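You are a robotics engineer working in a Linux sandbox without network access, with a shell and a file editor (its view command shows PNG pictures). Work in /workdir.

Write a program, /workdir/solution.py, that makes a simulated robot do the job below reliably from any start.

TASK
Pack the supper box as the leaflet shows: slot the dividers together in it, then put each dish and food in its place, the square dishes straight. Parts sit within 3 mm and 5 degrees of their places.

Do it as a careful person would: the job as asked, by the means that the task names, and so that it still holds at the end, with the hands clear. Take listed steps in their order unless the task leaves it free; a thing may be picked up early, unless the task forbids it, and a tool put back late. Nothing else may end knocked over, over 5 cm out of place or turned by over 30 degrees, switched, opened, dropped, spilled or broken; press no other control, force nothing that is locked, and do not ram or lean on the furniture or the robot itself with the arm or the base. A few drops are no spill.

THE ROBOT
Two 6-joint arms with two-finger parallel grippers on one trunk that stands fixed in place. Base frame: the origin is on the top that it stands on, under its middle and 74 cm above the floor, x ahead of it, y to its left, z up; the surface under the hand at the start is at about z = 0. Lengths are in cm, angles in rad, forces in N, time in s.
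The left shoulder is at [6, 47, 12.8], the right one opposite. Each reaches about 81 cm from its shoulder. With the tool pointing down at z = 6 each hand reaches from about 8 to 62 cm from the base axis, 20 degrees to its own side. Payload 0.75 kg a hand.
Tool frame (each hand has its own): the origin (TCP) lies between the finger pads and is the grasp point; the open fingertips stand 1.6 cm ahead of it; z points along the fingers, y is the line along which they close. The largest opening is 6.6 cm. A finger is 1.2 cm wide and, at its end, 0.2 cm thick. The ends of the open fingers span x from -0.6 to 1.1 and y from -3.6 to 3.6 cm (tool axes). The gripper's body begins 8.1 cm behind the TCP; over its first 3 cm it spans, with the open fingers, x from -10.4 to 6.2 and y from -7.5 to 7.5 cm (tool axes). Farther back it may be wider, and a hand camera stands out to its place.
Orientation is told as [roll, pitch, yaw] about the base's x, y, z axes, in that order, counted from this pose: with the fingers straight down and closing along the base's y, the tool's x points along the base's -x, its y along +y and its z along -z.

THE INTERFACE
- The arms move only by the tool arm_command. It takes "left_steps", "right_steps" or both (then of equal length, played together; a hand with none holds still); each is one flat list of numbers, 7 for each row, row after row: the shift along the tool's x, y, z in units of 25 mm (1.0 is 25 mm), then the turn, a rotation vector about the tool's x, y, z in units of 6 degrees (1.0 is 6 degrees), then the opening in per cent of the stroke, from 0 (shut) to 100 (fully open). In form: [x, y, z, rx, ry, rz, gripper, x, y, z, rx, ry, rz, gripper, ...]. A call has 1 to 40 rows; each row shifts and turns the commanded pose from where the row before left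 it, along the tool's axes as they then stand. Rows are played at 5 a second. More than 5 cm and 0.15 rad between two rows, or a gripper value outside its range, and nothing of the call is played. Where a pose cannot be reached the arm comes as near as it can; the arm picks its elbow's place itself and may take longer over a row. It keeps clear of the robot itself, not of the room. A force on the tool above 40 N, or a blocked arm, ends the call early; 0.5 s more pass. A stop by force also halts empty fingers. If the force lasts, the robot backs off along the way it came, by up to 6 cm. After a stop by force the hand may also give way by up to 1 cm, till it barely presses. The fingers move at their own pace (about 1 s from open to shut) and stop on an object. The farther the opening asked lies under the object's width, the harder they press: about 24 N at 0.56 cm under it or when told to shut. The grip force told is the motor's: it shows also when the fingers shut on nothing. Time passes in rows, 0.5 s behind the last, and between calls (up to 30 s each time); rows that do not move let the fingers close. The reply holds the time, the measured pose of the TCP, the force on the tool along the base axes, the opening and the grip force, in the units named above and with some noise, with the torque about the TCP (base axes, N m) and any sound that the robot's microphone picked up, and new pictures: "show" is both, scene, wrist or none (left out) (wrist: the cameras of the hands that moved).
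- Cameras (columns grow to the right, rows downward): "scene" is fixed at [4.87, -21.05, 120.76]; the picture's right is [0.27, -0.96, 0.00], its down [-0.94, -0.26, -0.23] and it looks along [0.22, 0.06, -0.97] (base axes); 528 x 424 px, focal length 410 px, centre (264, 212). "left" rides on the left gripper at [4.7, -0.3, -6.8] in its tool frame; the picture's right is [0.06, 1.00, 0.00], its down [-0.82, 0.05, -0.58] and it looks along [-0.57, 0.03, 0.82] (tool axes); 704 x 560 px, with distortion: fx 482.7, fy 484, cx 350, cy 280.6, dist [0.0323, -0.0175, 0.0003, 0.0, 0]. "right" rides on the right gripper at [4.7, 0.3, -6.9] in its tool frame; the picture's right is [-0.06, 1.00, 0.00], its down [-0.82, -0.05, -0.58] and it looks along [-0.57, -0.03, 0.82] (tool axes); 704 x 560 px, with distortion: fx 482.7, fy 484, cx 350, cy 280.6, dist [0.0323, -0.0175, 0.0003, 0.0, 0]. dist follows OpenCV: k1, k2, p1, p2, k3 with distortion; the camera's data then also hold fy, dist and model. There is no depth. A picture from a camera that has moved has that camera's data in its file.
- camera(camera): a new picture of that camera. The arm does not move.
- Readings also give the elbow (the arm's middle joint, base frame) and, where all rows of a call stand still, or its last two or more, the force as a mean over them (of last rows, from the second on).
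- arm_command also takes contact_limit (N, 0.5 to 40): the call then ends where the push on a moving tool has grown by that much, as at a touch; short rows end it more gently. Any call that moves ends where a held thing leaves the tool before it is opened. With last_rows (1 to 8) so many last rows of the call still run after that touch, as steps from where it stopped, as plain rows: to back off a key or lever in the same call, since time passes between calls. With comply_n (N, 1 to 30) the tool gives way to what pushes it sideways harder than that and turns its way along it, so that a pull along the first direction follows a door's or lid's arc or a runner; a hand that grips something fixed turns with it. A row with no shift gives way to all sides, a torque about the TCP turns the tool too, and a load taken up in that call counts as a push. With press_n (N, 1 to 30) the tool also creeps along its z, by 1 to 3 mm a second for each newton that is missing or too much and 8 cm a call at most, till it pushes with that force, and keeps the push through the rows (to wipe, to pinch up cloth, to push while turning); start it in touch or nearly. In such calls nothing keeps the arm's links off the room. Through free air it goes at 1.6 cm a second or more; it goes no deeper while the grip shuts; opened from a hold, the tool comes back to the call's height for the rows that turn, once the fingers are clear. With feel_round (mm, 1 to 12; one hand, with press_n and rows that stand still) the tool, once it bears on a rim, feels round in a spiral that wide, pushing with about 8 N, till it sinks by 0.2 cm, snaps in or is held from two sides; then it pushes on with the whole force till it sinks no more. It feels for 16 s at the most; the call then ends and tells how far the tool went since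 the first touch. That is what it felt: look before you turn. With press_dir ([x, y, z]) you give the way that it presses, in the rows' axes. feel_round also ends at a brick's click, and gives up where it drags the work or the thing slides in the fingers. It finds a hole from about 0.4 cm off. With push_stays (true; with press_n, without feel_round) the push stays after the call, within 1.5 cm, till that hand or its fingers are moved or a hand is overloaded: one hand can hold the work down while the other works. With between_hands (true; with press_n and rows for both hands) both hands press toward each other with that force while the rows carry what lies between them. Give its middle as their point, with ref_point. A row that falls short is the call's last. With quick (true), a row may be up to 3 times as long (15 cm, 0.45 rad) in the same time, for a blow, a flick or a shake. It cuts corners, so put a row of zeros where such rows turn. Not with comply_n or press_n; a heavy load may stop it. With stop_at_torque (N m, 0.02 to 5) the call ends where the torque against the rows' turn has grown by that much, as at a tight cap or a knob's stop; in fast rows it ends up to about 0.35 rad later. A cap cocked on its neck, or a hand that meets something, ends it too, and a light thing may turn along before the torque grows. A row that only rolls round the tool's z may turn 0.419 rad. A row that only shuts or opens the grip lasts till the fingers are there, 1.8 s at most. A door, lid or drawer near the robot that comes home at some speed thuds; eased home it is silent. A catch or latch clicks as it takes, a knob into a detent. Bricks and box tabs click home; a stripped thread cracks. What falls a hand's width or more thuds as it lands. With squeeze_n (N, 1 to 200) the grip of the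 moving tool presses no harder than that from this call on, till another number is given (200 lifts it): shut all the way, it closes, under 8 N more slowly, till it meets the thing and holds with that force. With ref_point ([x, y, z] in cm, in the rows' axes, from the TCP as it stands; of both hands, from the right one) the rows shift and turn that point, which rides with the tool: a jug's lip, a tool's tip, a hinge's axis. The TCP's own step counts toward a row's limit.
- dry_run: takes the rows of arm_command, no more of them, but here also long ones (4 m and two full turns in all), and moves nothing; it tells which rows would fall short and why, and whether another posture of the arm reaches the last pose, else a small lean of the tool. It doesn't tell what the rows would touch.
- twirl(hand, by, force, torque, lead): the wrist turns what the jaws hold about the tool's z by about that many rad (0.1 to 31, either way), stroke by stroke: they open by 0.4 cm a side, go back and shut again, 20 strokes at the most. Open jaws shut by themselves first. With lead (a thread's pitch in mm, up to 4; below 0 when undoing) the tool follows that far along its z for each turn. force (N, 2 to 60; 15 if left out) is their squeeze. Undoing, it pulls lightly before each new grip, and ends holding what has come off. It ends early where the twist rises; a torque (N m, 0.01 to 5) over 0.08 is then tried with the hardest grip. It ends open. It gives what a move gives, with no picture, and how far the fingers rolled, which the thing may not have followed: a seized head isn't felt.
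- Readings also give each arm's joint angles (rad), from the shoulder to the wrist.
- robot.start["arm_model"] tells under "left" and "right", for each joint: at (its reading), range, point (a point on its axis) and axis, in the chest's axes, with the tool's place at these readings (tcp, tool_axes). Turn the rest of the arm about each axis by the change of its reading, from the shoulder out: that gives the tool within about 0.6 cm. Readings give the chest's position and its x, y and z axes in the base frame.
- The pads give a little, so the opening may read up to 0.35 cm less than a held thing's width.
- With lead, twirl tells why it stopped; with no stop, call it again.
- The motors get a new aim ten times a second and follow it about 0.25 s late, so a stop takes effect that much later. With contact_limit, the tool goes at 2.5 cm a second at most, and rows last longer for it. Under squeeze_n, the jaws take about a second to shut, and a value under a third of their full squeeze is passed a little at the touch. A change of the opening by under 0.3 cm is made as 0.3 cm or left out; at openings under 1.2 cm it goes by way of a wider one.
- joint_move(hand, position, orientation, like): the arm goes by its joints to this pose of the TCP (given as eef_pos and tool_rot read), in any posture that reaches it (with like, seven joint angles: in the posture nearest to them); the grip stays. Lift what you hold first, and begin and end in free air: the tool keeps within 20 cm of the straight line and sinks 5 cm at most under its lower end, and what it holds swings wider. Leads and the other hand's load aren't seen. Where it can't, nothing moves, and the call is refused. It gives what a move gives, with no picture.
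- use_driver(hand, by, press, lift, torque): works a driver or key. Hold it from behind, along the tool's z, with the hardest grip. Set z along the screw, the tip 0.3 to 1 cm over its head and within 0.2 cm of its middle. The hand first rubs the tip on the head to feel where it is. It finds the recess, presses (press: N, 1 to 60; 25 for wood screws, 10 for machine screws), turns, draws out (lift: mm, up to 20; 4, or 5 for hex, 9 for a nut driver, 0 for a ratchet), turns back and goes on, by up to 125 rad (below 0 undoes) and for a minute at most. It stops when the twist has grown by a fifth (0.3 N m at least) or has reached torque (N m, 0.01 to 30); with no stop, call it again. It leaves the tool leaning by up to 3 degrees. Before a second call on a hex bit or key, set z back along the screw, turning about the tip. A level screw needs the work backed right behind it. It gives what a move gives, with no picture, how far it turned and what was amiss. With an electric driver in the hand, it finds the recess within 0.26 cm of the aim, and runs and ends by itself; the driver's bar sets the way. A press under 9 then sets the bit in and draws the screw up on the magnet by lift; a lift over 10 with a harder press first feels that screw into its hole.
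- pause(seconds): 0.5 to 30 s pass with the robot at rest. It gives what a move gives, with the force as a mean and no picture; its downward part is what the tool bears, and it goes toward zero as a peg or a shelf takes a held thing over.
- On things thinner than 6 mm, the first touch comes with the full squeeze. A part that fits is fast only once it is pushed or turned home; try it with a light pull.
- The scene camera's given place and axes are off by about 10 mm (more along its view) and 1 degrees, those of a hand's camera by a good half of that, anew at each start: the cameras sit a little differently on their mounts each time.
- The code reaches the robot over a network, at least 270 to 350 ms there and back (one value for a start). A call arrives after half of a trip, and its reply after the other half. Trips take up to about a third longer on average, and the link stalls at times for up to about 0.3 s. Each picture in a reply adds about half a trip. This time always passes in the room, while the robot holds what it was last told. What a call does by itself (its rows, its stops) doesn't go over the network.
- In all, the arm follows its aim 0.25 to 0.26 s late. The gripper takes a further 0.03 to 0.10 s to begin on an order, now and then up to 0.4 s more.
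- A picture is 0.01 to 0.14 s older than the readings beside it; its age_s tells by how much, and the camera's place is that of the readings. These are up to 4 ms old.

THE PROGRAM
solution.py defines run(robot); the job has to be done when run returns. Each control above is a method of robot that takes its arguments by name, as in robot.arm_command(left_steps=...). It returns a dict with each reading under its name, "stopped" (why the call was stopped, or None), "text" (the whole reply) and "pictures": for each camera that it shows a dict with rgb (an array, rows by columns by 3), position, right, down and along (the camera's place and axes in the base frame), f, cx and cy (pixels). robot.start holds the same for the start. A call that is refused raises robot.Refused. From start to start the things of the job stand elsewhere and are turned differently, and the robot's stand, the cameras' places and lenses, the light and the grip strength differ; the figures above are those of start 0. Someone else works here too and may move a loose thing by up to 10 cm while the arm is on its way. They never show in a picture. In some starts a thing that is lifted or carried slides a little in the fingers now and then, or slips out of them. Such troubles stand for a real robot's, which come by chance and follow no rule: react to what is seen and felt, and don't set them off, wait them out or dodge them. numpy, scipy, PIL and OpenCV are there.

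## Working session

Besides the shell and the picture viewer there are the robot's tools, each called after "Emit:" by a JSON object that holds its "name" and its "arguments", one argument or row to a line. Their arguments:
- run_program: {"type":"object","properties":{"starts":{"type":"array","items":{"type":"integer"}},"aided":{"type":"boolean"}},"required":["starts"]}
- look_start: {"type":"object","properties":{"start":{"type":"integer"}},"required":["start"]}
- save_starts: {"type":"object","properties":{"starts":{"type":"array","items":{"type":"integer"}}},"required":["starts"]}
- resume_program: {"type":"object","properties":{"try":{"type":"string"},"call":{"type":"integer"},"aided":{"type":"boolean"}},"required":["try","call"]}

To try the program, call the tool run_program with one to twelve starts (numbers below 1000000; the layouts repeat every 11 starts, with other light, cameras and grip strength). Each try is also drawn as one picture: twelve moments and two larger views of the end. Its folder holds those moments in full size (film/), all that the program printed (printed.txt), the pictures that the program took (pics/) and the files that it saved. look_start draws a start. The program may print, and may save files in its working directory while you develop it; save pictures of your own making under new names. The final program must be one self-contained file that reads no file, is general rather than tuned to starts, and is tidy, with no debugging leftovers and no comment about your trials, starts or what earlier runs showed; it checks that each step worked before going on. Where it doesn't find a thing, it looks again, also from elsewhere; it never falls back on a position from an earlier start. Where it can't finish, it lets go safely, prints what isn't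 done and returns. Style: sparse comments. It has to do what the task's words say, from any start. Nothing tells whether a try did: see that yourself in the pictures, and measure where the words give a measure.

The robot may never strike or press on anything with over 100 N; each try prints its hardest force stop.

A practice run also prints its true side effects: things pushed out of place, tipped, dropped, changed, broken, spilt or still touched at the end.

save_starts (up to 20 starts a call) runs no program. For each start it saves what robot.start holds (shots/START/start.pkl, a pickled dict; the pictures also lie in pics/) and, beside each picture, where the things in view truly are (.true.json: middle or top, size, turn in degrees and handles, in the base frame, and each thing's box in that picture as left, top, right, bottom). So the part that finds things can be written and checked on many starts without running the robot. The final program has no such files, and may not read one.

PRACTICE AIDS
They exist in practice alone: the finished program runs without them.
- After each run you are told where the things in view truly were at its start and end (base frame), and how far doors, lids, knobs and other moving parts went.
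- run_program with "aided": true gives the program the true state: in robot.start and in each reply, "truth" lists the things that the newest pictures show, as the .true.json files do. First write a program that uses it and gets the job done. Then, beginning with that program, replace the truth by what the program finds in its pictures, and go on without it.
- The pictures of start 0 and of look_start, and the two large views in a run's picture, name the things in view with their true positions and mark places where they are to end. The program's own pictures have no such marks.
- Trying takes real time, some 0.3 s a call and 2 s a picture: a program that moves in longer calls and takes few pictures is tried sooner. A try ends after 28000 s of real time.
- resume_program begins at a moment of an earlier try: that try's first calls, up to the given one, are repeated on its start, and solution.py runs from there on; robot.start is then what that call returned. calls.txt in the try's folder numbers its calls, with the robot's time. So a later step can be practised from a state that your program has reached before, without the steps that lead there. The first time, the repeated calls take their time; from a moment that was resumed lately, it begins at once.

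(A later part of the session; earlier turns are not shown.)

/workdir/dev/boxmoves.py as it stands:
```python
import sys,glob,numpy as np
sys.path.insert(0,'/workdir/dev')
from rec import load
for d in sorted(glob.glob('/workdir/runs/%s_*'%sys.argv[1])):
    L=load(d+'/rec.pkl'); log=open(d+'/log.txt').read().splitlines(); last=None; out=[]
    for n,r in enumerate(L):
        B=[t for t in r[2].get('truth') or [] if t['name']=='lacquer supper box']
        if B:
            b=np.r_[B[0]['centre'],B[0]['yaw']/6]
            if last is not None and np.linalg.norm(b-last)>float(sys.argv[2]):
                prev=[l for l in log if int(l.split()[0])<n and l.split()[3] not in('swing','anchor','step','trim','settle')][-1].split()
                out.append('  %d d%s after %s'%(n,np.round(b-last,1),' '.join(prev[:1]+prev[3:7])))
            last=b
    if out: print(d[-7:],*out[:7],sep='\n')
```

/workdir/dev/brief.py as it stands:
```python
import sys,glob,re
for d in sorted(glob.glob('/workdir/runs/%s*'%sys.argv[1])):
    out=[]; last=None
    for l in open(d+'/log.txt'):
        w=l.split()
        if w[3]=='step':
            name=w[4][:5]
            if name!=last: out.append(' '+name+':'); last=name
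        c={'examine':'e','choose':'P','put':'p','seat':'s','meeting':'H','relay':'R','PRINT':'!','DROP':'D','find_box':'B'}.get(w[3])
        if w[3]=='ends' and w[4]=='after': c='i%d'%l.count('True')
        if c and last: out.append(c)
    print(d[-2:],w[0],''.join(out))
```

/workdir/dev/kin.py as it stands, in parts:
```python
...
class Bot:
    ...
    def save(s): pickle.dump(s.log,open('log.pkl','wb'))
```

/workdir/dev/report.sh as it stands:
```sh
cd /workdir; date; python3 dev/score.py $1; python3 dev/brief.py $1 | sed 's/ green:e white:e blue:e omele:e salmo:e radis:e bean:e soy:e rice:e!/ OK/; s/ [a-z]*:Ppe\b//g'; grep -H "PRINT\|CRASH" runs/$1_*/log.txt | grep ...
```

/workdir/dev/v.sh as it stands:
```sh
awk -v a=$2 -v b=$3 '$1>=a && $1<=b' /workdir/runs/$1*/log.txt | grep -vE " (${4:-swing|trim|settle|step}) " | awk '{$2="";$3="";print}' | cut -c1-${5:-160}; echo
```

Emit:
{"name": "run_program", "arguments": {
  "starts": [88,89,90,99,100,101,102,103,104,105,106],
  "aided": true
}}

```text
start 88: the program ran to its end; ended at 2134 s after 916 calls; force stops 0; side effects: none; picture: runs/056_start88/film.png
truly, at the start (base frame, cm): lacquer supper box middle [37.7, -15.2, 2.2], turned -67.0 degrees; long divider middle [43.3, 18.2, 2.4], turned -99.0 degrees; short divider middle [34.5, 19.6, 2.4], turned -99.0 degrees; short divider middle [38.9, 18.9, 2.4], turned -99.0 degrees; little blue bowl middle [11.2, 3.5, 1.3], turned -157.0 degrees; square white dish middle [3.3, 16.6, 0.9], turned 41.0 degrees; square green dish middle [17.5, 17.6, 0.9], turned -172.0 degrees; simmered radish round middle [49.9, -35.9, 1.6], turned -104.0 degrees; grilled salmon piece middle [47.9, -42.1, 1.2], turned 10.0 degrees; rolled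 omelette slice middle [29.3, -63.6, 1.2], turned 1.0 degrees; moulded rice cake middle [20.5, -58.0, 1.9], turned 84.0 degrees; lidded soy pot middle [35.1, -45.0, 3.7], turned 158.0 degrees; pink bean sweet middle [42.5, -61.2, 1.6], turned -164.0 degrees; food board middle [32.4, -46.0, 0.6], turned -90.0 degrees; pickled plums jar middle [68.9, 44.0, 4.3], turned -78.0 degrees; rice seasoning jar middle [67.7, 35.0, 4.8], turned -96.0 degrees
truly, at the end (base frame, cm): lacquer supper box middle [37.7, -15.0, 2.2], turned -67.0 degrees; long divider middle [37.7, -15.0, 2.4], turned -67.0 degrees; short divider middle [35.9, -10.8, 2.4], turned -157.0 degrees; short divider middle [39.5, -19.2, 2.4], turned 23.0 degrees; little blue bowl middle [37.0, -25.3, 1.9], turned -82.0 degrees; square white dish middle [33.4, -16.7, 1.5], turned -157.0 degrees; square green dish middle [29.9, -8.3, 1.5], turned -157.0 degrees; simmered radish round middle [37.0, -25.3, 2.7], turned -177.0 degrees; grilled salmon piece middle [33.3, -16.7, 2.3], turned 113.0 degrees; rolled omelette slice middle [29.9, -8.3, 2.3], turned 113.0 degrees; moulded rice cake middle [45.6, -21.6, 2.5], turned -122.0 degrees; lidded soy pot middle [41.9, -13.1, 3.1], turned -124.0 degrees; pink bean sweet middle [38.4, -4.7, 2.2], turned -173.0 degrees; food board middle [32.4, -46.0, 0.6], turned -90.0 degrees; divider rack middle [38.8, 19.0, 0.8], turned -99.0 degrees

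start 89: the program ran to its end; ended at 2092 s after 825 calls; force stops 0; side effects: none; picture: runs/056_start89/film.png
truly, at the start (base frame, cm): lacquer supper box middle [41.9, 1.3, 2.2], turned 91.0 degrees; long divider middle [49.5, 31.8, 2.4], turned -110.0 degrees; short divider middle [41.0, 34.8, 2.4], turned -110.0 degrees; short divider middle [45.3, 33.3, 2.4], turned -110.0 degrees; little blue bowl middle [24.5, 20.1, 1.3], turned 7.0 degrees; square white dish middle [11.6, 18.5, 0.9], turned 17.0 degrees; square green dish middle [19.0, 37.7, 0.9], turned -124.0 degrees; simmered radish round middle [41.7, -46.1, 1.6], turned 33.0 degrees; grilled salmon piece middle [26.3, -26.1, 1.2], turned 135.0 degrees; rolled omelette slice middle [49.4, -29.5, 1.2], turned -7.0 degrees; moulded rice cake middle [25.2, -42.6, 1.9], turned -141.0 degrees; lidded soy pot middle [33.3, -21.4, 3.7], turned 54.0 degrees; pink bean sweet middle [24.8, -34.1, 1.6], turned 8.0 degrees; food board middle [37.4, -31.0, 0.6], turned -90.0 degrees; divider rack middle [45.3, 33.3, 0.8], turned -110.0 degrees; leaflet middle [67.0, 5.3, 13.3], turned -91.0 degrees
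truly, at the end (base frame, cm): lacquer supper box middle [41.9, 1.3, 2.2], turned 91.0 degrees; long divider middle [41.9, 1.3, 2.4], turned -89.0 degrees; short divider middle [41.8, 5.8, 2.4], turned 1.0 degrees; short divider middle [42.0, -3.2, 2.4], turned 1.0 degrees; little blue bowl middle [37.4, -8.0, 1.9], turned -110.0 degrees; square white dish middle [37.2, 1.2, 1.5], turned -89.0 degrees; square green dish middle [37.1, 10.4, 1.5], turned -89.0 degrees; simmered radish round middle [37.4, -7.9, 2.7], turned 121.0 degrees; grilled salmon piece middle [37.2, 1.1, 2.3], turned 91.0 degrees; rolled omelette slice middle [37.1, 10.5, 2.3], turned 91.0 degrees; moulded rice cake middle [46.7, -7.8, 2.5], turned 63.0 degrees; lidded soy pot middle [46.6, 1.2, 3.1], turned 177.0 degrees; pink bean sweet middle [46.4, 10.5, 2.2], turned -29.0 degrees; food board middle [37.4, -31.0, 0.6], turned -90.0 degrees; divider rack middle [45.3, 33.3, 0.8], turned -110.0 degrees

start 90: the program ran to its end; ended at 2064 s after 895 calls; force stops 0; side effects: none; picture: runs/056_start90/film.png
truly, at the start (base frame, cm): lacquer supper box middle [26.3, -14.7, 2.2], turned 177.0 degrees; long divider middle [47.5, 14.8, 2.4], turned -109.0 degrees; short divider middle [39.0, 17.7, 2.4], turned -109.0 degrees; short divider middle [43.3, 16.3, 2.4], turned -109.0 degrees; little blue bowl middle [12.6, 27.1, 1.3], turned -144.0 degrees; square white dish middle [28.1, 7.2, 0.9], turned 108.0 degrees; square green dish middle [12.4, 6.3, 0.9], turned 88.0 degrees; simmered radish round middle [20.9, -49.3, 1.6], turned -160.0 degrees; grilled salmon piece middle [49.4, -37.3, 1.2], turned 175.0 degrees; rolled omelette slice middle [45.2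, -27.6, 1.2], turned -174.0 degrees; moulded rice cake middle [44.9, -55.5, 1.9], turned -159.0 degrees; lidded soy pot middle [25.8, -60.6, 1.9], turned 0.0 degrees; pink bean sweet middle [15.8, -36.0, 1.6], turned -152.0 degrees; divider rack middle [43.3, 16.3, 0.8], turned -109.0 degrees; food board middle [33.2, -44.8, 0.6], turned -91.0 degrees; leaflet middle [65.2, -13.3, 13.3], turned -93.0 degrees
truly, at the end (base frame, cm): lacquer supper box middle [26.3, -14.7, 2.2], turned 177.0 degrees; long divider middle [26.3, -14.7, 2.4], turned 177.0 degrees; short divider middle [30.8, -15.0, 2.5], turned -93.0 degrees; short divider middle [21.8, -14.5, 2.4], turned -93.0 degrees; little blue bowl middle [17.5, -9.6, 1.9], turned 113.0 degrees; square white dish middle [26.6, -10.0, 1.5], turned 87.0 degrees; square green dish middle [35.6, -10.6, 1.5], turned 87.0 degrees; simmered radish round middle [17.4, -9.6, 2.7], turned 6.0 degrees; grilled salmon piece middle [26.8, -10.1, 2.3], turned -3.0 degrees; rolled omelette slice middle [35.8, -10.6, 2.3], turned 176.0 degrees; moulded rice cake middle [16.8, -18.9, 2.5], turned -128.0 degrees; lidded soy pot middle [26.1, -19.3, 3.1], turned 161.0 degrees; pink bean sweet middle [35.3, -19.8, 2.2], turned 138.0 degrees; food board middle [33.2, -44.8, 0.6], turned -91.0 degrees; divider rack middle [43.5, 16.2, 0.8], turned -109.0 degrees

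start 99: the program ran to its end; ended at 2001 s after 867 calls; force stops 0; side effects: none; picture: runs/056_start99/film.png
truly, at the start (base frame, cm): lacquer supper box middle [37.7, -15.2, 2.2], turned -67.0 degrees; long divider middle [43.4, 18.2, 2.4], turned -99.0 degrees; short divider middle [34.5, 19.6, 2.4], turned -99.0 degrees; short divider middle [38.9, 18.9, 2.4], turned -99.0 degrees; little blue bowl middle [11.2, 3.5, 1.3], turned -157.0 degrees; square white dish middle [3.3, 16.6, 0.9], turned 41.0 degrees; square green dish middle [17.5, 17.6, 0.9], turned -172.0 degrees; simmered radish round middle [49.9, -35.9, 1.6], turned -104.0 degrees; grilled salmon piece middle [47.9, -42.1, 1.2], turned 10.0 degrees; rolled omelette slice middle [29.3, -63.6, 1.2], turned 0.0 degrees; moulded rice cake middle [20.5, -58.0, 1.9], turned 84.0 degrees; lidded soy pot middle [35.1, -45.0, 3.7], turned 158.0 degrees; pink bean sweet middle [42.5, -61.2, 1.6], turned -164.0 degrees; food board middle [32.4, -46.0, 0.6], turned -90.0 degrees; pickled plums jar middle [68.9, 44.0, 4.3], turned -78.0 degrees; divider rack middle [38.9, 18.9, 0.8], turned -99.0 degrees
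truly, at the end (base frame, cm): lacquer supper box middle [37.6, -15.1, 2.2], turned -67.0 degrees; long divider middle [37.6, -15.1, 2.4], turned -67.0 degrees; short divider middle [35.7, -11.0, 2.4], turned -157.0 degrees; short divider middle [39.3, -19.3, 2.4], turned 23.0 degrees; little blue bowl middle [36.9, -25.5, 1.9], turned -160.0 degrees; square white dish middle [33.4, -16.9, 1.5], turned -67.0 degrees; square green dish middle [29.7, -8.5, 1.5], turned -67.0 degrees; simmered radish round middle [36.8, -25.3, 2.7], turned -70.0 degrees; grilled salmon piece middle [33.2, -16.8, 2.3], turned 114.0 degrees; rolled omelette slice middle [29.7, -8.5, 2.3], turned 112.0 degrees; moulded rice cake middle [45.5, -21.8, 2.5], turned -123.0 degrees; lidded soy pot middle [41.8, -13.3, 3.1], turned -120.0 degrees; pink bean sweet middle [38.2, -4.8, 2.2], turned 106.0 degrees; food board middle [32.4, -46.0, 0.6], turned -90.0 degrees; divider rack middle [39.1, 18.9, 0.8], turned -99.0 degrees; pickled plums jar middle [68.9, 44.0, 4.3], turned -78.0 degrees

start 100: the program ran to its end; ended at 2237 s after 865 calls; force stops 0; side effects: none; picture: runs/056_start100/film.png
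truly, at the start (base frame, cm): lacquer supper box middle [41.9, 1.3, 2.2], turned 91.0 degrees; long divider middle [49.5, 31.8, 2.4], turned -110.0 degrees; short divider middle [41.0, 34.8, 2.4], turned -110.0 degrees; short divider middle [45.3, 33.3, 2.4], turned -110.0 degrees; little blue bowl middle [24.5, 20.1, 1.3], turned 7.0 degrees; square white dish middle [11.6, 18.5, 0.9], turned 17.0 degrees; square green dish middle [19.0, 37.7, 0.9], turned -124.0 degrees; simmered radish round middle [41.7, -46.1, 1.6], turned 33.0 degrees; grilled salmon piece middle [26.3, -26.1, 1.2], turned 135.0 degrees; rolled omelette slice middle [49.4, -29.5, 1.2], turned -7.0 degrees; moulded rice cake middle [25.2, -42.6, 1.9], turned -141.0 degrees; lidded soy pot middle [33.3, -21.4, 3.7], turned 54.0 degrees; pink bean sweet middle [24.8, -34.1, 1.6], turned 8.0 degrees; food board middle [37.4, -31.0, 0.6], turned -90.0 degrees; divider rack middle [45.3, 33.3, 0.8], turned -110.0 degrees; leaflet middle [67.0, 5.3, 13.3], turned -91.0 degrees
truly, at the end (base frame, cm): lacquer supper box middle [41.9, 1.3, 2.2], turned 91.0 degrees; long divider middle [41.9, 1.3, 2.4], turned -89.0 degrees; short divider middle [41.9, 5.9, 2.4], turned 1.0 degrees; short divider middle [42.0, -3.2, 2.4], turned 1.0 degrees; little blue bowl middle [37.4, -7.9, 1.9], turned -56.0 degrees; square white dish middle [37.3, 1.2, 1.5], turned 1.0 degrees; square green dish middle [37.2, 10.5, 1.5], turned 1.0 degrees; simmered radish round middle [37.4, -7.9, 2.7], turned 21.0 degrees; grilled salmon piece middle [37.3, 1.2, 2.3], turned -89.0 degrees; rolled omelette slice middle [37.1, 10.5, 2.3], turned 91.0 degrees; moulded rice cake middle [46.8, -7.8, 2.5], turned 134.0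 degrees; lidded soy pot middle [46.4, 1.3, 3.1], turned 3.0 degrees; pink bean sweet middle [46.5, 10.7, 2.2], turned 133.0 degrees; food board middle [37.4, -31.0, 0.6], turned -90.0 degrees; divider rack middle [45.5, 33.2, 0.8], turned -110.0 degrees

start 101: the program ran to its end; ended at 1767 s after 733 calls; force stops 0; side effects: none; picture: runs/056_start101/film.png
truly, at the start (base frame, cm): lacquer supper box middle [26.3, -14.7, 2.2], turned 177.0 degrees; long divider middle [47.5, 14.8, 2.4], turned -109.0 degrees; short divider middle [39.0, 17.7, 2.4], turned -109.0 degrees; short divider middle [43.3, 16.3, 2.4], turned -109.0 degrees; little blue bowl middle [12.6, 27.1, 1.3], turned -144.0 degrees; square white dish middle [28.1, 7.2, 0.9], turned 108.0 degrees; square green dish middle [12.4, 6.3, 0.9], turned 88.0 degrees; simmered radish round middle [20.9, -49.3, 1.6], turned -160.0 degrees; grilled salmon piece middle [49.4, -37.3, 1.2], turned 175.0 degrees; rolled omelette slice middle [45.2, -27.6, 1.2], turned -174.0 degrees; moulded rice cake middle [44.9, -55.5, 1.9], turned -159.0 degrees; lidded soy pot middle [25.8, -60.6, 1.9], turned 0.0 degrees; pink bean sweet middle [15.8, -36.0, 1.6], turned -152.0 degrees; food board middle [33.2, -44.8, 0.6], turned -91.0 degrees; pickled plums jar middle [68.9, 44.0, 4.3], turned -78.0 degrees; rice seasoning jar middle [67.7, 35.0, 4.8], turned -96.0 degrees
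truly, at the end (base frame, cm): lacquer supper box middle [26.3, -14.6, 2.2], turned 176.0 degrees; long divider middle [26.3, -14.6, 2.4], turned 177.0 degrees; short divider middle [30.8, -14.9, 2.4], turned -94.0 degrees; short divider middle [21.7, -14.4, 2.4], turned -94.0 degrees; little blue bowl middle [17.4, -9.4, 1.9], turned 139.0 degrees; square white dish middle [26.6, -10.0, 1.5], turned -94.0 degrees; square green dish middle [35.5, -10.5, 1.5], turned -94.0 degrees; simmered radish round middle [17.4, -9.4, 2.7], turned -169.0 degrees; grilled salmon piece middle [26.5, -10.0, 2.3], turned 176.0 degrees; rolled omelette slice middle [35.7, -10.5, 2.3], turned 176.0 degrees; moulded rice cake middle [16.8, -18.8, 2.5], turned -161.0 degrees; lidded soy pot middle [26.0, -19.2, 3.1], turned 142.0 degrees; pink bean sweet middle [35.1, -19.8, 2.2], turned 175.0 degrees; food board middle [33.2, -44.8, 0.6], turned -91.0 degrees; divider rack middle [43.3, 16.2, 0.8], turned -109.0 degrees

start 102: the program ran to its end; ended at 2174 s after 867 calls; force stops 0; side effects: none; picture: runs/056_start102/film.png
truly, at the start (base frame, cm): lacquer supper box middle [26.9, -14.2, 2.2], turned 161.0 degrees; long divider middle [52.1, 16.0, 2.4], turned -96.0 degrees; short divider middle [43.2, 17.0, 2.4], turned -96.0 degrees; short divider middle [47.6, 16.5, 2.4], turned -96.0 degrees; little blue bowl middle [50.7, -5.7, 1.3], turned -124.0 degrees; square white dish middle [14.9, 10.7, 0.9], turned 180.0 degrees; square green dish middle [21.4, 32.7, 0.9], turned -134.0 degrees; simmered radish round middle [58.8, -54.8, 1.7], turned -72.0 degrees; grilled salmon piece middle [36.2, -46.2, 2.4], turned -37.0 degrees; rolled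 omelette slice middle [47.4, -63.1, 1.2], turned 33.0 degrees; moulded rice cake middle [24.6, -35.6, 1.9], turned 7.0 degrees; lidded soy pot middle [52.6, -33.9, 1.9], turned -73.0 degrees; pink bean sweet middle [48.5, -50.8, 2.8], turned 169.0 degrees; food board middle [43.5, -49.1, 0.6], turned -71.0 degrees; divider rack middle [47.6, 16.5, 0.8], turned -96.0 degrees; leaflet middle [69.0, -4.5, 13.3], turned -95.0 degrees
truly, at the end (base frame, cm): lacquer supper box middle [19.4, -9.9, 2.2], turned 160.0 degrees; long divider middle [19.4, -9.9, 2.4], turned -20.0 degrees; short divider middle [15.1, -8.3, 2.4], turned -110.0 degrees; short divider middle [23.6, -11.5, 2.4], turned -110.0 degrees; little blue bowl middle [26.5, -17.4, 1.9], turned 121.0 degrees; square white dish middle [17.8, -14.3, 1.5], turned 160.0 degrees; square green dish middle [9.1, -11.1, 1.5], turned 160.0 degrees; simmered radish round middle [26.4, -17.4, 2.7], turned 157.0 degrees; grilled salmon piece middle [17.8, -14.3, 2.3], turned -21.0 degrees; rolled omelette slice middle [9.1, -11.1, 2.3], turned 159.0 degrees; moulded rice cake middle [29.7, -8.6, 2.5], turned 125.0 degrees; lidded soy pot middle [21.0, -5.5, 3.1], turned -137.0 degrees; pink bean sweet middle [12.4, -2.3, 2.2], turned 83.0 degrees; food board middle [43.5, -49.1, 0.6], turned -71.0 degrees; divider rack middle [47.8, 16.4, 0.8], turned -96.0 degrees

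start 103: the program ran to its end; ended at 1930 s after 774 calls; force stops 0; side effects: none; picture: runs/056_start103/film.png
truly, at the start (base frame, cm): lacquer supper box middle [27.1, -10.3, 2.2], turned 160.0 degrees; long divider middle [47.2, 20.6, 2.4], turned -92.0 degrees; short divider middle [38.2, 21.0, 2.4], turned -92.0 degrees; short divider middle [42.7, 20.8, 2.4], turned -92.0 degrees; little blue bowl middle [25.8, 11.0, 1.3], turned 110.0 degrees; square white dish middle [31.2, 27.2, 0.9], turned 177.0 degrees; square green dish middle [14.3, 31.2, 0.9], turned 169.0 degrees; simmered radish round middle [16.0, -37.5, 1.6], turned -15.0 degrees; grilled salmon piece middle [36.8, -41.4, 2.4], turned -146.0 degrees; rolled omelette slice middle [35.3, -58.1, 1.2], turned -173.0 degrees; moulded rice cake middle [42.7, -50.0, 2.6], turned -168.0 degrees; lidded soy pot middle [44.9, -36.1, 2.5], turned 78.0 degrees; pink bean sweet middle [18.4, -29.4, 1.6], turned 50.0 degrees; food board middle [32.4, -41.0, 0.6], turned -90.0 degrees; divider rack middle [42.7, 20.8, 0.8], turned -92.0 degrees; leaflet middle [60.7, -11.7, 13.3], turned -86.0 degrees
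truly, at the end (base frame, cm): lacquer supper box middle [27.0, -10.3, 2.2], turned 160.0 degrees; long divider middle [27.0, -10.3, 2.4], turned -20.0 degrees; short divider middle [22.8, -8.8, 2.4], turned 70.0 degrees; short divider middle [31.3, -11.9, 2.4], turned -110.0 degrees; little blue bowl middle [34.1, -17.7, 1.9], turned -36.0 degrees; square white dish middle [25.5, -14.5, 1.5], turned -20.0 degrees; square green dish middle [16.9, -11.6, 1.5], turned -110.0 degrees; simmered radish round middle [34.1, -17.8, 2.7], turned 53.0 degrees; grilled salmon piece middle [25.6, -14.7, 2.3], turned 160.0 degrees; rolled omelette slice middle [16.9, -11.7, 2.3], turned -20.0 degrees; moulded rice cake middle [37.3, -9.0, 2.5], turned 36.0 degrees; lidded soy pot middle [28.5, -5.9, 3.1], turned -78.0 degrees; pink bean sweet middle [19.9, -2.7, 2.2], turned -25.0 degrees; food board middle [32.4, -41.0, 0.6], turned -90.0 degrees; divider rack middle [42.9, 20.8, 0.8], turned -92.0 degrees; rice seasoning jar middle [67.7, 40.0, 4.8], turned -96.0 degrees

start 104: the program ran to its end; ended at 1785 s after 747 calls; force stops 0; side effects: none; picture: runs/056_start104/film.png
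truly, at the start (base frame, cm): lacquer supper box middle [30.0, -14.3, 2.2], turned -84.0 degrees; long divider middle [37.5, 15.8, 2.4], turned -107.0 degrees; short divider middle [28.9, 18.4, 2.4], turned -107.0 degrees; short divider middle [33.2, 17.1, 2.4], turned -107.0 degrees; little blue bowl middle [8.8, 6.1, 1.3], turned -67.0 degrees; square white dish middle [55.8, 8.6, 0.9], turned 78.0 degrees; square green dish middle [16.2, 19.7, 0.9], turned 14.0 degrees; simmered radish round middle [29.7, -62.3, 1.6], turned -46.0 degrees; grilled salmon piece middle [46.3, -20.6, 1.2], turned -51.0 degrees; rolled omelette slice middle [18.2, -33.1, 1.2], turned 30.0 degrees; moulded rice cake middle [45.9, -27.7, 1.9], turned 77.0 degrees; lidded soy pot middle [45.3, -36.4, 2.5], turned 134.0 degrees; pink bean sweet middle [18.7, -41.4, 1.6], turned -163.0 degrees; food board middle [32.4, -46.0, 0.6], turned -90.0 degrees; leaflet middle [63.4, -20.8, 13.3], turned -95.0 degrees; pickled plums jar middle [68.9, 44.0, 4.3], turned -78.0 degrees
truly, at the end (base frame, cm): lacquer supper box middle [30.1, -14.2, 2.2], turned -84.0 degrees; long divider middle [30.1, -14.1, 2.4], turned -84.0 degrees; short divider middle [29.6, -9.6, 2.4], turned -174.0 degrees; short divider middle [30.6, -18.7, 2.4], turned -174.0 degrees; little blue bowl middle [26.5, -23.8, 1.9], turned -26.0 degrees; square white dish middle [25.4, -14.6, 1.5], turned -84.0 degrees; square green dish middle [24.5, -5.6, 1.5], turned -174.0 degrees; simmered radish round middle [26.6, -23.7, 2.7], turned -84.0 degrees; grilled salmon piece middle [25.5, -14.6, 2.3], turned 96.0 degrees; rolled omelette slice middle [24.5, -5.5, 2.3], turned -84.0 degrees; moulded rice cake middle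 [35.7, -22.8, 2.5], turned 86.0 degrees; lidded soy pot middle [34.8, -13.7, 3.1], turned 42.0 degrees; pink bean sweet middle [33.7, -4.5, 2.2], turned 135.0 degrees; food board middle [32.4, -46.0, 0.6], turned -90.0 degrees; divider rack middle [33.1, 17.2, 0.8], turned -107.0 degrees

start 105: the program ran to its end; ended at 2052 s after 860 calls; force stops 0; side effects: none; picture: runs/056_start105/film.png
truly, at the start (base frame, cm): lacquer supper box middle [35.4, -6.4, 2.2], turned -82.0 degrees; long divider middle [52.1, 21.4, 2.4], turned -80.0 degrees; short divider middle [43.3, 19.8, 2.4], turned -80.0 degrees; short divider middle [47.7, 20.6, 2.4], turned -80.0 degrees; little blue bowl middle [44.4, 36.0, 1.3], turned 21.0 degrees; square white dish middle [19.6, 14.8, 0.9], turned -82.0 degrees; square green dish middle [19.6, 33.4, 0.9], turned 29.0 degrees; simmered radish round middle [40.1, -56.7, 1.6], turned 143.0 degrees; grilled salmon piece middle [55.6, -14.4, 1.2], turned -62.0 degrees; rolled omelette slice middle [42.9, -30.6, 2.4], turned 16.0 degrees; moulded rice cake middle [21.5, -28.3, 1.9], turned 13.0 degrees; lidded soy pot middle [24.8, -51.3, 2.5], turned 36.0 degrees; pink bean sweet middle [50.0, -28.9, 1.6], turned 44.0 degrees; divider rack middle [47.7, 20.6, 0.8], turned -80.0 degrees; food board middle [37.4, -41.0, 0.6], turned -90.0 degrees; leaflet middle [70.2, -14.3, 13.3], turned -89.0 degrees
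truly, at the end (base frame, cm): lacquer supper box middle [35.3, -6.3, 2.2], turned -82.0 degrees; long divider middle [35.3, -6.3, 2.4], turned -82.0 degrees; short divider middle [34.7, -1.8, 2.4], turned 8.0 degrees; short divider middle [35.9, -10.8, 2.4], turned -172.0 degrees; little blue bowl middle [31.8, -16.2, 1.9], turned -34.0 degrees; square white dish middle [30.8, -6.9, 1.5], turned 98.0 degrees; square green dish middle [29.5, 2.2, 1.5], turned -83.0 degrees; simmered radish round middle [31.8, -16.1, 2.7], turned 140.0 degrees; grilled salmon piece middle [30.7, -7.0, 2.3], turned 97.0 degrees; rolled omelette slice middle [29.6, 2.1, 2.3], turned 97.0 degrees; moulded rice cake middle [41.2, -14.8, 2.5], turned 92.0 degrees; lidded soy pot middle [39.8, -5.7, 3.1], turned -98.0 degrees; pink bean sweet middle [38.8, 3.4, 2.2], turned 157.0 degrees; food board middle [37.4, -41.0, 0.6], turned -90.0 degrees; divider rack middle [47.9, 20.7, 0.8], turned -80.0 degrees

start 106: the program ran to its end; ended at 1828 s after 732 calls; force stops 0; side effects: none; picture: runs/056_start106/film.png
truly, at the start (base frame, cm): lacquer supper box middle [27.9, -10.2, 2.2], turned 74.0 degrees; long divider middle [50.3, 25.3, 2.4], turned -87.0 degrees; short divider middle [41.3, 24.8, 2.4], turned -87.0 degrees; short divider middle [45.8, 25.0, 2.4], turned -87.0 degrees; little blue bowl middle [50.1, -12.8, 1.3], turned -24.0 degrees; square white dish middle [67.9, 17.5, 0.9], turned 19.0 degrees; square green dish middle [14.1, 22.5, 0.9], turned 81.0 degrees; simmered radish round middle [26.1, -32.9, 1.6], turned -70.0 degrees; grilled salmon piece middle [54.5, -28.5, 1.2], turned 172.0 degrees; rolled omelette slice middle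 [33.8, -52.1, 2.4], turned 4.0 degrees; moulded rice cake middle [25.0, -51.9, 1.9], turned 127.0 degrees; pink bean sweet middle [49.1, -36.5, 1.6], turned 12.0 degrees; food board middle [37.4, -41.0, 0.6], turned -90.0 degrees; divider rack middle [45.8, 25.0, 0.8], turned -87.0 degrees; leaflet middle [68.1, -11.1, 13.3], turned -89.0 degrees
truly, at the end (base frame, cm): lacquer supper box middle [27.9, -10.2, 2.2], turned 74.0 degrees; long divider middle [27.9, -10.2, 2.4], turned -106.0 degrees; short divider middle [29.1, -5.8, 2.5], turned -16.0 degrees; short divider middle [26.6, -14.5, 2.4], turned -16.0 degrees; little blue bowl middle [20.9, -17.8, 1.9], turned 97.0 degrees; square white dish middle [23.4, -8.9, 1.5], turned -15.0 degrees; square green dish middle [25.8, -0.1, 1.5], turned 164.0 degrees; simmered radish round middle [20.9, -17.9, 2.7], turned -60.0 degrees; grilled salmon piece middle [23.3, -8.9, 2.3], turned 74.0 degrees; rolled omelette slice middle [25.9, -0.1, 2.3], turned 74.0 degrees; moulded rice cake middle [29.9, -20.3, 2.5], turned -142.0 degrees; lidded soy pot middle [32.2, -11.4, 3.1], turned -13.0 degrees; pink bean sweet middle [34.9, -2.5, 2.2], turned 168.0 degrees; food board middle [37.4, -41.0, 0.6], turned -90.0 degrees; divider rack middle [46.1, 25.0, 0.8], turned -87.0 degrees
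```

```bash
cd /workdir; sh dev/report.sh 056
```

```text
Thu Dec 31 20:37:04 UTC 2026
tart100 14  5  8  8  5  8 16 17  9 | yaw  0  0  0  0 | dz 0.1 tilt 0 0 0 0 0 0 0 0 0
tart101 32  5  9 14 13  9 10  5 20 | yaw  0  0  0  0 | dz 0.1 tilt 0 0 0 0 0 0 0 0 0
tart102  7  3  5  7  3  6 10  3 10 | yaw  0  0 -1 -1 | dz 0.1 tilt 0 0 0 0 0 180 0 0 0
tart103 16 19 12 22 19  5 10 10 10 | yaw  0  0  0  0 | dz 0.1 tilt 0 0 0 0 0 0 0 0 0
tart104  7 11  7  4  9 21  9  8  7 | yaw  0  0  0  0 | dz 0.1 tilt 0 0 0 0 0 0 0 0 0
tart105  9 11 23 20  5 18 18 11  4 | yaw -1  0 -1 -1 | dz 0.1 tilt 0 0 0 0 0 0 0 0 0
tart106 17  4  4  7 13 14 14 19  7 | yaw  0  1  0  0 | dz 0.1 tilt 0 0 0 0 0 0 0 0 0
start88  9 12  2  9 17  2  2 12  6 | yaw  0  0  0  0 | dz 0.1 tilt 0 0 0 0 0 0 0 0 0
start89  2  5  2  8 13  8  8 19  2 | yaw  0  0  0  0 | dz 0.1 tilt 0 0 0 0 0 0 0 0 0
start90 14  8 15  9 26  5  6  6  8 | yaw  0  0 -1  0 | dz 0.1 tilt 0 0 0 0 0 0 0 0 0
start99  6  8 12  6 17 14  9  8  5 | yaw  0  0 -1  1 | dz 0.1 tilt 0 0 0 0 0 0 0 0 0
00 864  long:ePi2e short:ePi2eseePi2esee green:PRpePpe blue:PRpePpe bean:PRpePpe green:e white:e blue:e omele:e salmo:e radis:e bean:ePpe soy:e rice:e OK
01 732  long:ePHi2e short:ePi2eseePi2ese white:PRpePpe salmo:P!eePpe soy:P!eP!ePpe OK
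02 866  long:ePBB!HHi2e short:ePi2eseePi2ese green:PRpePpe white:PRpePpe omele:PpePpe soy:PRHpe OK
03 773  long:ePi2e short:ePi2eseePi2ese green:PRpePpePpe white:PRpePpe blue:PpePpe OK
04 746  long:ePi2e short:ePi2eseePi2ese white:PRpePpe bean:PRpePpe rice:PpePpe OK
05 859  long:ePi2e short:ePHi1i2eseePi2esB!esee white:PRpePpe blue:PRpePpe salmo:PRpePpe OK
06 731  long:ePi2e short:ePi2eseePi2ese white:PRpePpe bean:PpePpe OK
88 915  long:ePi2e short:ePHi2eseePi2esee green:PRpeP!eePpe white:PRpePpe bean:PpePpe OK
89 824  long:ePi2e short:ePi2eseePi2ese green:PRpePpe white:P!eePpe blue:PRpePpe bean:PRpePpe soy:P!ePpePpe OK
90 894  long:ePHi2e short:ePi2eseePi2ese white:PRpePpe soy:P!ePpePpe green:e white:e blue:e omele:e salmo:eeeP!eP!eP!ePpe radis:e bean:e soy:e rice:e OK
99 866  long:ePi2e short:ePHi2eseePi2ese green:PRpePpe white:PRpePpe soy:P!eePpe OK
101/log.txt:538    Packing the salmon: the salmon was not where it had been.
101/log.txt:631    Packing the soy pot: the soy pot was not where it had been.
101/log.txt:641    Packing the soy pot: the soy pot was not where it had been.
102/log.txt:123    Packing the long divider: the box was not where it had been.
105/log.txt:450    Packing the short divider: the box was not where it had been.
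88/log.txt:592    Packing the green dish: the green dish was not where it had been.
89/log.txt:454    Packing the white dish: the white dish was not where it had been.
89/log.txt:693    Packing the soy pot: the right arm was stopped (stopped in row 7 (right hand): the held thing left the tool; the comma
90/log.txt:670    Packing the soy pot: the soy pot was not where it had been.
90/log.txt:786    Packing the salmon: the salmon was not where it had been.
90/log.txt:797    Packing the salmon: the salmon was not where it had been.
90/log.txt:808    Packing the salmon: the salmon was not where it had been.
99/log.txt:770    Packing the soy pot: the soy pot was not where it had been.
tart102
  68 d[-7.5  4.1  0.  -0.2] after 64 examine white dish 0.86
```

```bash
cd /workdir; sh dev/v.sh 056_start90 655 675 "swing|trim|settle|step|anchor" 170; sh dev/v.sh 056_start90 745 850 "swing|trim|settle|step|anchor" 170; sh dev/v.sh 056_start101 620 660 "swing|trim|settle|step|anchor" 170; sh dev/v.sh 056_start99 760 785 "swing|trim|settle|step|anchor" 170; grep -h "green dish" runs/056_start101/log.txt | grep -E "examine|miss" | cut -c1-150; grep -h "radish" runs/056_start102/log.txt | cut -c1-150
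```

```text
658   put [-0.07 0.01 0.03 0. 0. -0.01]
665   examine bean sweet 1.00 <35.62 -19.30 2.20 y-104.0 t0.2> TRUE d[ 0.11 0.05 -0. ] y0.0 t0
665   miss bean sweet [-0.15 -0.01 0.05] [-0.05 -0.17 3.85] 1
665   miss soy pot [ 2.04 -41.07 -1.11] [89.21 1.79 1.99] 0
665   choose soy pot inf 1.40 right 59.22 [-0. -0.15 -0.41] 3.75
670   take soy pot 0.82 0.14 <26.35 -60.22 2.00 y-0.1 t90.1> [-0.02 0.04 0.1 0.02 0.01 0. ] TRUE d[-0.13 -0.04 -0.1 ] y0.0 t90
670   PRINT Packing the soy pot: the soy pot was not where it had been.
675   examine soy pot 0.69 <26.35 -60.12 1.94 y0.3 t88.9> TRUE d[-0.12 -0.13 -0.04] y0.0 t90
675   miss soy pot [ 2.02 -41.07 -1.12] [88.84 2.44 2.56] 0
675   choose soy pot inf 1.84 right 48.86 [-0. -0.19 -0.38] 3.75

745   put [ 0.02 -0.03 0.07 -0. -0. -0. ]
752   examine rice cake 0.85 <17.20 -18.49 2.45 y14.2 t0.4> TRUE d[-0.02 -0.01 0.05] y0.0 t0
752   miss rice cake [-0.05 -0.01 -0.04] [ 0.39 -0.15 2.01] 1
756   examine green dish 0.67 <35.95 -10.04 1.57 y-2.7 t0.2> TRUE d[ 0.01 -0.1 -0.07] y-0.2 t0
756   miss green dish [-0.14 0.03 0.08] [ 0.23 -0.04 0.17] 2
760   examine white dish 0.88 <26.86 -9.61 1.59 y-2.4 t0.1> TRUE d[ 0.11 -0. -0.09] y-0.4 t0
760   miss white dish [-0.06 0.06 0.1 ] [-0.06 0. 0.4 ] 2
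764   examine blue bowl 0.99 <17.79 -9.20 1.99 y-76.9 t0.5> TRUE d[ 0. 0.11 -0.09] y0.0 t0
764   miss blue bowl [0.05 0.03 0.14] [-0.32 -0.39 1.02] 2
768   examine omelette 0.98 <36.18 -10.02 2.42 y-3.2 t0.3> TRUE d[-0.02 -0.08 -0.12] y-0.6 t0
768   miss omelette [0.09 0.02 0.09] [-0.3 0.02 -0.39] 2
772   examine salmon 0.52 <26.39 -9.73 2.32 y-1.8 t36.8> TRUE d[ 0.62 0.01 -0.02] y-1.1 t0
776   examine salmon 0.70 <26.72 -9.67 2.63 y-3.2 t38.2> TRUE d[ 0.26 -0. -0.33] y0.2 t0
780   examine salmon 0.71 <26.93 -9.73 2.49 y-2.9 t38.1> TRUE d[ 0.06 0.03 -0.19] y0.0 t0
780   miss salmon [-0. -0.07 0.22] [ 0.37 -38.06 0.1 ] 2
780   choose salmon 4.01 0.74 right 38.07 [0. 0. 0.05] 2.63
786   take salmon 0.22 0.89 <26.97 -9.72 2.58 y-4.1 t37.6> [ 0.02 0.07 0.02 -0.01 0. -0.01] TRUE d[-0.01 0.02 -0.28] y1.2 t0
786   PRINT Packing the salmon: the salmon was not where it had been.
791   examine salmon 0.66 <26.81 -9.72 2.54 y-4.5 t38.4> TRUE d[ 0.15 0.04 -0.24] y1.6 t0
791   miss salmon [-0.09 -0.08 0.27] [ 0.35 -38.4 -1.2 ] 2
791   choose salmon 4.08 0.74 right 38.40 [0. 0. 0.05] 2.63
797   take salmon 0.25 0.76 <26.86 -9.77 2.59 y-6.5 t38.0> [ 0. -0.03 0.03 -0.02 0. -0.03] TRUE d[ 0.13 0.08 -0.29] y3.6 t0
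797   PRINT Packing the salmon: the salmon was not where it had been.
802   examine salmon 0.61 <26.98 -9.72 2.45 y-3.9 t38.4> TRUE d[ 0.02 0.02 -0.15] y1.0 t0
802   miss salmon [ 0.04 -0.06 0.18] [ 0.72 -38.37 -0.59] 2
802   choose salmon 4.82 0.90 right 23.38 [-0.06 0. 0.06] 2.63
808   take salmon 0.33 1.00 <26.94 -9.70 2.35 y-3.1 t38.0> [-0.12 0.02 -0.06 0.01 0. 0.01] TRUE d[-0. -0. -0.05] y0.2 t0
808   PRINT Packing the salmon: the salmon was not where it had been.
813   examine salmon 0.61 <27.06 -9.73 2.26 y-1.4 t37.5> TRUE d[-0.13 0.03 0.04] y-1.4 t0
813   miss salmon [ 0.19 -0.06 -0.01] [ 0.02 -37.45 1.23] 2
813   choose salmon 4.96 1.21 right 22.45 [-0.06 0. 0.06] 2.63
819   take salmon 0.47 1.00 <26.95 -9.69 2.20 y-2.3 t37.1> [-0.22 0.05 0.06 -0. 0. -0.01] TRUE d[0.01 0. 0.1 ] y-0.6 t0
823   gripped 2.46 2.63 [-0.04 -0.05 0.1 0.01 -0. 0. ]
824   deliver salmon right 0.33 0.52
824   vantage [ 3. -3.] 16 9
828   gauge salmon 0.69 <30.03 -13.08 8.69 y176.9 t2.1> [ 0.22 -0.01 0.32] [ 0.02 1.3 -0.77] TRUE d[0.16 0.02 0.31] y0.1 t38
835   put [-0.24 0. 0.02 -0.01 0.01 0. ]
842   examine salmon 0.76 <27.04 -9.66 2.31 y177.2 t0.4> TRUE d[-0.12 0.02 -0.01] y-0.1 t0
842   miss salmon [-0.14 0.01 0.04] [0.04 0.38 0.1 ] 3
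846   examine radish 0.92 <17.83 -9.27 2.78 y165.1 t0.6> TRUE d[ 0.02 -0.07 -0.08] y0.0 t0
846   miss radish [-0.07 0.08 0.11] [ 0.37 -0.49 2.88] 2
850   examine bean sweet 0.99 <35.67 -19.25 2.26 y-102.0 t0.2> TRUE d[ 0.08 0.05 -0.06] y0.0 t0
850   miss bean sweet [-0.12 -0.02 0.11] [-0.02 -0.24 5.84] 2

626   examine bean sweet 0.89 <35.45 -19.30 2.32 y-66.0 t0.5> TRUE d[-0.11 0.01 -0.12] y0.0 t0
626   miss bean sweet [ 0.02 -0.03 0.17] [-0.19 0.41 -2.9 ] 1
626   miss soy pot [ 2.52 -41.14 -1.19] [89.22 2.48 2.34] 0
626   choose soy pot inf 1.50 right 59.25 [-0. -0.15 -0.41] 3.75
631   take soy pot 0.90 0.13 <26.42 -60.18 1.96 y0.2 t90.3> [-0.05 0.09 0.11 0.02 0. -0. ] TRUE d[ 0.23 -0.03 -0.06] y0.0 t90
631   PRINT Packing the soy pot: the soy pot was not where it had been.
636   examine soy pot 0.72 <26.47 -60.06 1.85 y-0.2 t89.4> TRUE d[ 0.17 -0.14 0.05] y0.0 t90
636   miss soy pot [ 2.53 -41.14 -1.21] [89.42 2.22 2.34] 0
636   choose soy pot inf 1.86 right 59.44 [-0. -0.15 -0.41] 3.75
641   take soy pot 0.81 0.19 <26.39 -60.16 1.94 y0.1 t90.3> [-0.08 0.09 0.1 0.01 0.01 -0. ] TRUE d[ 0.25 -0.04 -0.04] y0.0 t90
641   PRINT Packing the soy pot: the soy pot was not where it had been.
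646   examine soy pot 0.69 <26.45 -60.03 1.85 y-0.0 t89.6> TRUE d[ 0.19 -0.17 0.05] y0.0 t90
646   miss soy pot [ 2.51 -41.11 -1.21] [89.62 2.49 2.38] 0
646   choose soy pot inf 1.79 right 49.64 [-0. -0.19 -0.38] 3.75
651   take soy pot 0.69 0.85 <26.43 -60.15 1.94 y0.4 t88.3> [-0.01 0.09 0.13 -0.02 0.01 -0. ] TRUE d[ 0.21 -0.05 -0.04] y0.0 t90
655   gripped 3.66 3.75 [-0.06 0.01 0.09 -0. 0. -0. ]
656   deliver soy pot right 0.35 0.56
656   vantage [3. 3.] 13 10
660   gauge soy pot 0.54 <31.06 -16.68 10.88 y88.3 t3.5> [ 0.03 -0. -0.03] [-1.36 0.3 0.24] TRUE d[-0.05 -0.03 0.02] y0.0 t2

765   examine bean sweet 0.93 <38.00 -4.60 2.17 y-80.6 t0.0> TRUE d[ 0.11 -0.04 0.03] y0.0 t0
765   miss bean sweet [-0.13 -0.04 0.02] [-0.04 -0.03 1.24] 1
765   miss soy pot [ 5.68 -31.87 0.6 ] [-0.05 -0.44 3.66] 0
765   choose soy pot inf 0.15 right 0.44 [ 0. 0. -0.45] 3.75
770   take soy pot 0.00 0.50 <35.07 -44.91 3.66 y-18.2 t0.4> [ 0. 0. 0. 0. -0. -0.] TRUE d[-4.81 -7.75 0.04] y0.0 t0
770   PRINT Packing the soy pot: the soy pot was not where it had been.
775   examine soy pot 0.64 <27.97 -51.00 3.60 y-1.8 t0.3> TRUE d[0.09 0.24 0.1 ] y0.0 t0
779   examine soy pot 0.62 <28.21 -50.72 3.66 y-6.4 t0.4> TRUE d[-0.13 -0.07 0.04] y0.0 t0
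779   miss soy pot [ -8.88 -38.84 0.6 ] [ 0.18 -0.39 0.47] 0
779   choose soy pot inf 0.32 right 0.43 [ 0. 0. -0.45] 3.75
784   take soy pot 0.89 1.00 <28.14 -50.73 3.70 y-8.6 t0.2> [-0.07 -0.02 0.05 -0.01 0.01 -0.04] TRUE d[-0.06 -0.04 -0. ] y0.0 t0

61 t199 r262 examine green dish 0.86 <12.46 6.67 0.93 y-1.1 t1.2> TRUE d[ 0.12 0.07 -0.03] y-0.7 t0
405 t1003 r902 miss green dish [-24.37 15.42 -0.56] [-0.01 1.19 1.99] 0
429 t1058 r944 examine green dish 0.82 <35.80 -10.03 1.55 y177.0 t0.1> TRUE d[ 0.14 -0.07 -0.05] y-0.0 t0
429 t1058 r944 miss green dish [ 0.17 -0.01 0.06] [-0.09 0.05 0.05] 1
700 t1701 r1401 examine green dish 0.77 <35.81 -9.98 1.59 y176.9 t0.1> TRUE d[ 0.14 -0.07 -0.09] y0.1 t0
700 t1701 r1401 miss green dish [ 0.17 -0.01 0.1 ] [-0.04 0.05 -0.07] 2
81 t259 r308 examine radish 0.89 <59.31 -54.21 1.83 y108.3 t89.8> TRUE d[-5.82 -6.64 -0.13] y0.0 t90
701 t1767 r1533 step radish
701 t1767 r1533 miss radish [-47.49 -13.54 -0.84] [89.64 -5.55 -5.51] 0
701 t1767 r1533 choose radish inf 4.38 right 40.24 [-0. -0.23 -0.66] 3.50
706 t1783 r1545 take radish 1.00 1.00 <59.29 -54.21 1.89 y108.3 t89.5> [-0. 0.06 -0.01 -0. 0. 0. ] TRUE d[-0.06 0. -0.19] y0.0 t90
713 t1798 r1554 step radish
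713 t1798 r1554 deliver radish right 1.84 0.14
718 t1813 r1568 gauge radish 0.94 <27.57 -17.37 9.15 y54.8 t176.5> [ 0.02 -0. -0.01] [-0.09 -0.68 0.15] TRUE d[-0.06 0.08 -0.05] y0.0 t176
726 t1830 r1582 step radish
730 t1840 r1589 examine radish 0.89 <26.72 -17.01 2.72 y55.9 t179.7> TRUE d[-0.08 -0. -0.02] y0.0 t180
730 t1840 r1589 step radish
730 t1840 r1589 miss radish [ 0.06 -0.06 -0.05] [-0.01 -0.28 -0.54] 1
850 t2129 r1796 step radish
854 t2140 r1803 examine radish 0.85 <26.72 -17.09 2.72 y64.9 t179.8> TRUE d[-0.07 0.04 -0.02] y0.0 t180
854 t2140 r1803 step radish
854 t2140 r1803 miss radish [ 0.06 -0.02 -0.05] [ 0.1 -0.17 5.41] 2
```

```bash
cd /workdir; python3 - <<'E'
from PIL import Image
import glob
a=Image.open('runs/056_start90/ov/772_examine.jpg'); b=Image.open('runs/056_start101/ov/700_examine.jpg')
o=Image.new('RGB',(1408,1120)); o.paste(a,(0,0)); o.paste(b,(0,560)); o.save('/tmp/m.png')
E
cat dev/score.py; cat src/40_box.py
```

```text
import sys,glob,pickle,numpy as np
sys.path.insert(0,'/workdir/dev')
from rec import load
P={'square green dish':(9.2,4.65,1.5),'square white dish':(0,4.65,1.5),'little blue bowl':(-9.2,4.65,1.85),'rolled omelette slice':(9.2,4.65,2.33),'grilled salmon piece':(0,4.65,2.27),'simmered radish round':(-9.2,4.65,2.67),'pink bean sweet':(9.2,-4.65,2.15),'lidded soy pot':(0,-4.65,3.06),'moulded rice cake':(-9.2,-4.65,2.5)}
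def score(T):
    B=T['lacquer supper box']; best=None
    for flip in (0,180):
        a=np.radians(B['yaw']+flip); R=np.array([[np.cos(a),np.sin(a)],[-np.sin(a),np.cos(a)]])
        E=[np.hypot(*(R@(np.subtract(T[k]['centre'],B['centre'])[:2])-p[:2])) if k in T else np.nan for k,p in P.items()]
        if best is None or np.nansum(E)<np.nansum(best): best=E
    Y=[(T[k]['yaw']-B['yaw']+45)%90-45 for k in list(P)[:2]+list(P)[3:5] if k in T]
    return ' '.join('%2.0f'%(100*e) for e in best)+' | yaw '+' '.join('%2.0f'%y for y in Y)+' | dz %.1f'%max(abs(T[k]['centre'][2]-p[2]) for k,p in P.items() if k in T)+' tilt '+' '.join(str(T[k].get('tilt')) for k in P if k in T)
if __name__=='__main__':
    for d in sorted(glob.glob('/workdir/runs/%s_*'%sys.argv[1])):
        T={}
        for r in load(d+'/rec.pkl'):
            for t in r[2].get('truth') or []: T[t['name']]=t
        print(d[-7:],score(T))

# ---------------------------------------------------------------- box and calibration

BOX_INSIDE, BOX_HEIGHT, BOX_FLOOR, SLOT_TOP = (27.0, 18.0), 4.4, 0.6, 4.2
SLOT_DEPTH = SLOT_TOP - BOX_FLOOR
BOX_RIM = grid(np.linspace(-13.5, 13.5, 7), (-9, 9), [BOX_HEIGHT])
BOX_RIM = np.vstack([BOX_RIM, grid((-13.5, 13.5), np.linspace(-4.5, 4.5, 3), [BOX_HEIGHT])])
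BOX_LINES = (grid(np.arange(-13, 14), (-9, 0, 9), [BOX_HEIGHT]),
             grid((-13.5, -4.6, 4.6, 13.5), np.arange(-8.5, 9), [BOX_HEIGHT]))
BOX_WALLS = [wall for way in (1, -1) for wall in (block(13.8 * way, 0, 2.2, 0.3, 9.6, 2.2),
                                                   block(0, 9.3 * way, 2.2, 14.1, 0.3, 2.2))]
BOX_TOPS = [(shift(z=2.15) @ at, half * [1, 1, 0.02]) for at, half in BOX_WALLS]
TABLE_COLOUR = np.array([1, 0.733, 0.48])
ERROR_SPREAD = np.r_[np.array([1, 1, 1, 3, 3, 3]) * DEG, [0.5] * 3, [0.5 * DEG] * 3, [0.6] * 3, [0.8 * DEG] * 3]


def match_box(view, pose, reach, blocks=(), divided=False):
    """The red-to-black edges of the rim and the dividers and, close up, the rim against the table."""
    eye, segments = inverse(pose)[:3, 3], []
    for side in range(4):
        spin = turn(Z, side * np.pi / 2)
        far, wide = (13.51, 9.0) if side % 2 == 0 else (9.0, 13.51)
        out = spin[:3, 0] @ eye
        lines = [(far + 0.03, 4.38, LESS_RED) if out > far else (far, 4.29, LESS_RED)]
        if reach < 10 and out < far + 0.5:
            lines.append((far + 0.585, 4.38, BRIGHTER))
        if divided:
            lines += [(x - 0.3, SLOT_TOP, LESS_RED) for x in ((0,) if side % 2 else (-4.6, 4.6)) if out > x]
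        segments += [(*moved(spin, np.array([[x, wide - 0.5, z], [x, 0.5 - wide, z]])), tone) for x, z, tone in lines]
    return view.match_segments(pose, segments, 0.6 if length(eye) > 22 else 0.3, reach, blocks)


def spot_box(views):
    chart = max((view.from_above(view.rgb[..., 0] > 2.0 * view.rgb[..., 1] + 10, BOX_HEIGHT)[0] for view in views),
                key=np.sum)
    return rectangles(chart, BOX_INSIDE, 3, 60, 1)[0] if chart.sum() > 500 else None


def match_fingers(view, pose, reach):
    segments = []
    for side in (1, -1):
        chain = (np.array([[-2.13, 0.45, -4.55], [-0.51, 0, 0], [0.5, 0, 0], [0.5, 0.168, 0], [1.0, 1.3, -2.55]])
                 + [0, view.opening / 2, 0]) * [1, side, 1]
        for start, end in (chain[0:2], chain[1:3], chain[3:5]):
            start, end = start + 0.12 * unit(end - start), end + 0.12 * unit(start - end)
            segments.append((start, end, BRIGHTER) if side > 0 else (end, start, BRIGHTER))
    return view.match_segments(pose, segments, 0.1, reach, masked=False)


def measure_fingers(views):
    """Matches the outline of the open fingers in the mean of pictures with various backgrounds."""
    arm = views[0].arm
    blend = View(arm, views[0].rgb)
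    blend.rgb, blend.opening = np.mean([view.rgb for view in views], 0, np.float32), views[0].opening
    fits = [refine(shift(*step), ERROR_SPREAD[12:] * [1, 1, 1, 2, 2, 2], (70, 45, 25, 12, 6, 3, 3),
                   [(blend, arm.given_mount)], match_fingers) for step in grid(*[(0, 1, -1)] * 3)]
    pose, share, matches = max(fits, key=lambda fit: fit[1] - length(offset(np.eye(4), fit[0])[3:]))
    note('fingers', share, [0])
    if share < 0.6:
        raise Trouble(f'the {arm.name} camera does not show its fingers')
    arm.set_errors(np.r_[arm.errors[:12], offset(pose, np.eye(4))])
    return matches[0]


def adjust(arms, box, sightings, fingers):
    """Finds the arms' errors and the box's pose that explain all sightings (view, matches) of the rim."""
    spread = np.r_[np.tile(ERROR_SPREAD, len(arms)), 20, 20, 1]

    def misses(values):
        for arm, errors in zip(arms, values[:-3].reshape(-1, 18)):
            arm.set_errors(errors)
        pose = box @ flat(*values[-3:])
        return np.concatenate([matches.misses(inverse(view.camera) @ pose) for view, matches in sightings]
                              + [fingers[arm].misses(inverse(arm.mount)) for arm in arms])

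    values = np.concatenate([arm.errors for arm in arms] + [np.zeros(3)])
    for tolerance in (30, 6, 1.5):
        values = robust_fit(misses, values, spread, tolerance, 3)
    misses(values)
    return box @ flat(*values[-3:])


def sight_box(view, box):
    """Matches the rim in one picture without trusting the camera's pose."""
    spread, eyes = [4, 4, 4, 0.1, 0.1, 0.1], [(view, view.camera)]
    for fresh in (False, True):
        start = spot_box([view]) if fresh else box
        if start is not None:
            start = start @ turn(Z, np.pi * (start[:2, 0] @ box[:2, 0] < 0))
            _, share, matches = refine(start, spread, (45, 25, 12, 6, 3, 3), eyes, match_box)
            if share > 0.8 and len(matches[0].points) > 90:
                return view, matches[0]
    return None


def balance(views):
    """Sets a camera's colour gains so that the table has its usual colour."""
    points = grid(np.arange(5, 55, 2), np.arange(-55, 50, 2), [0])
    colours = 1.0 + np.vstack([sample(view.rgb, view.pixels(points[view.sees(points)])[None])[0]
                               for view in views if view.sees(points).any()])
    views[0].arm.gain = TABLE_COLOUR / (np.median(colours[:, 1]) * np.median(colours / colours[:, 1:2], 0))
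```

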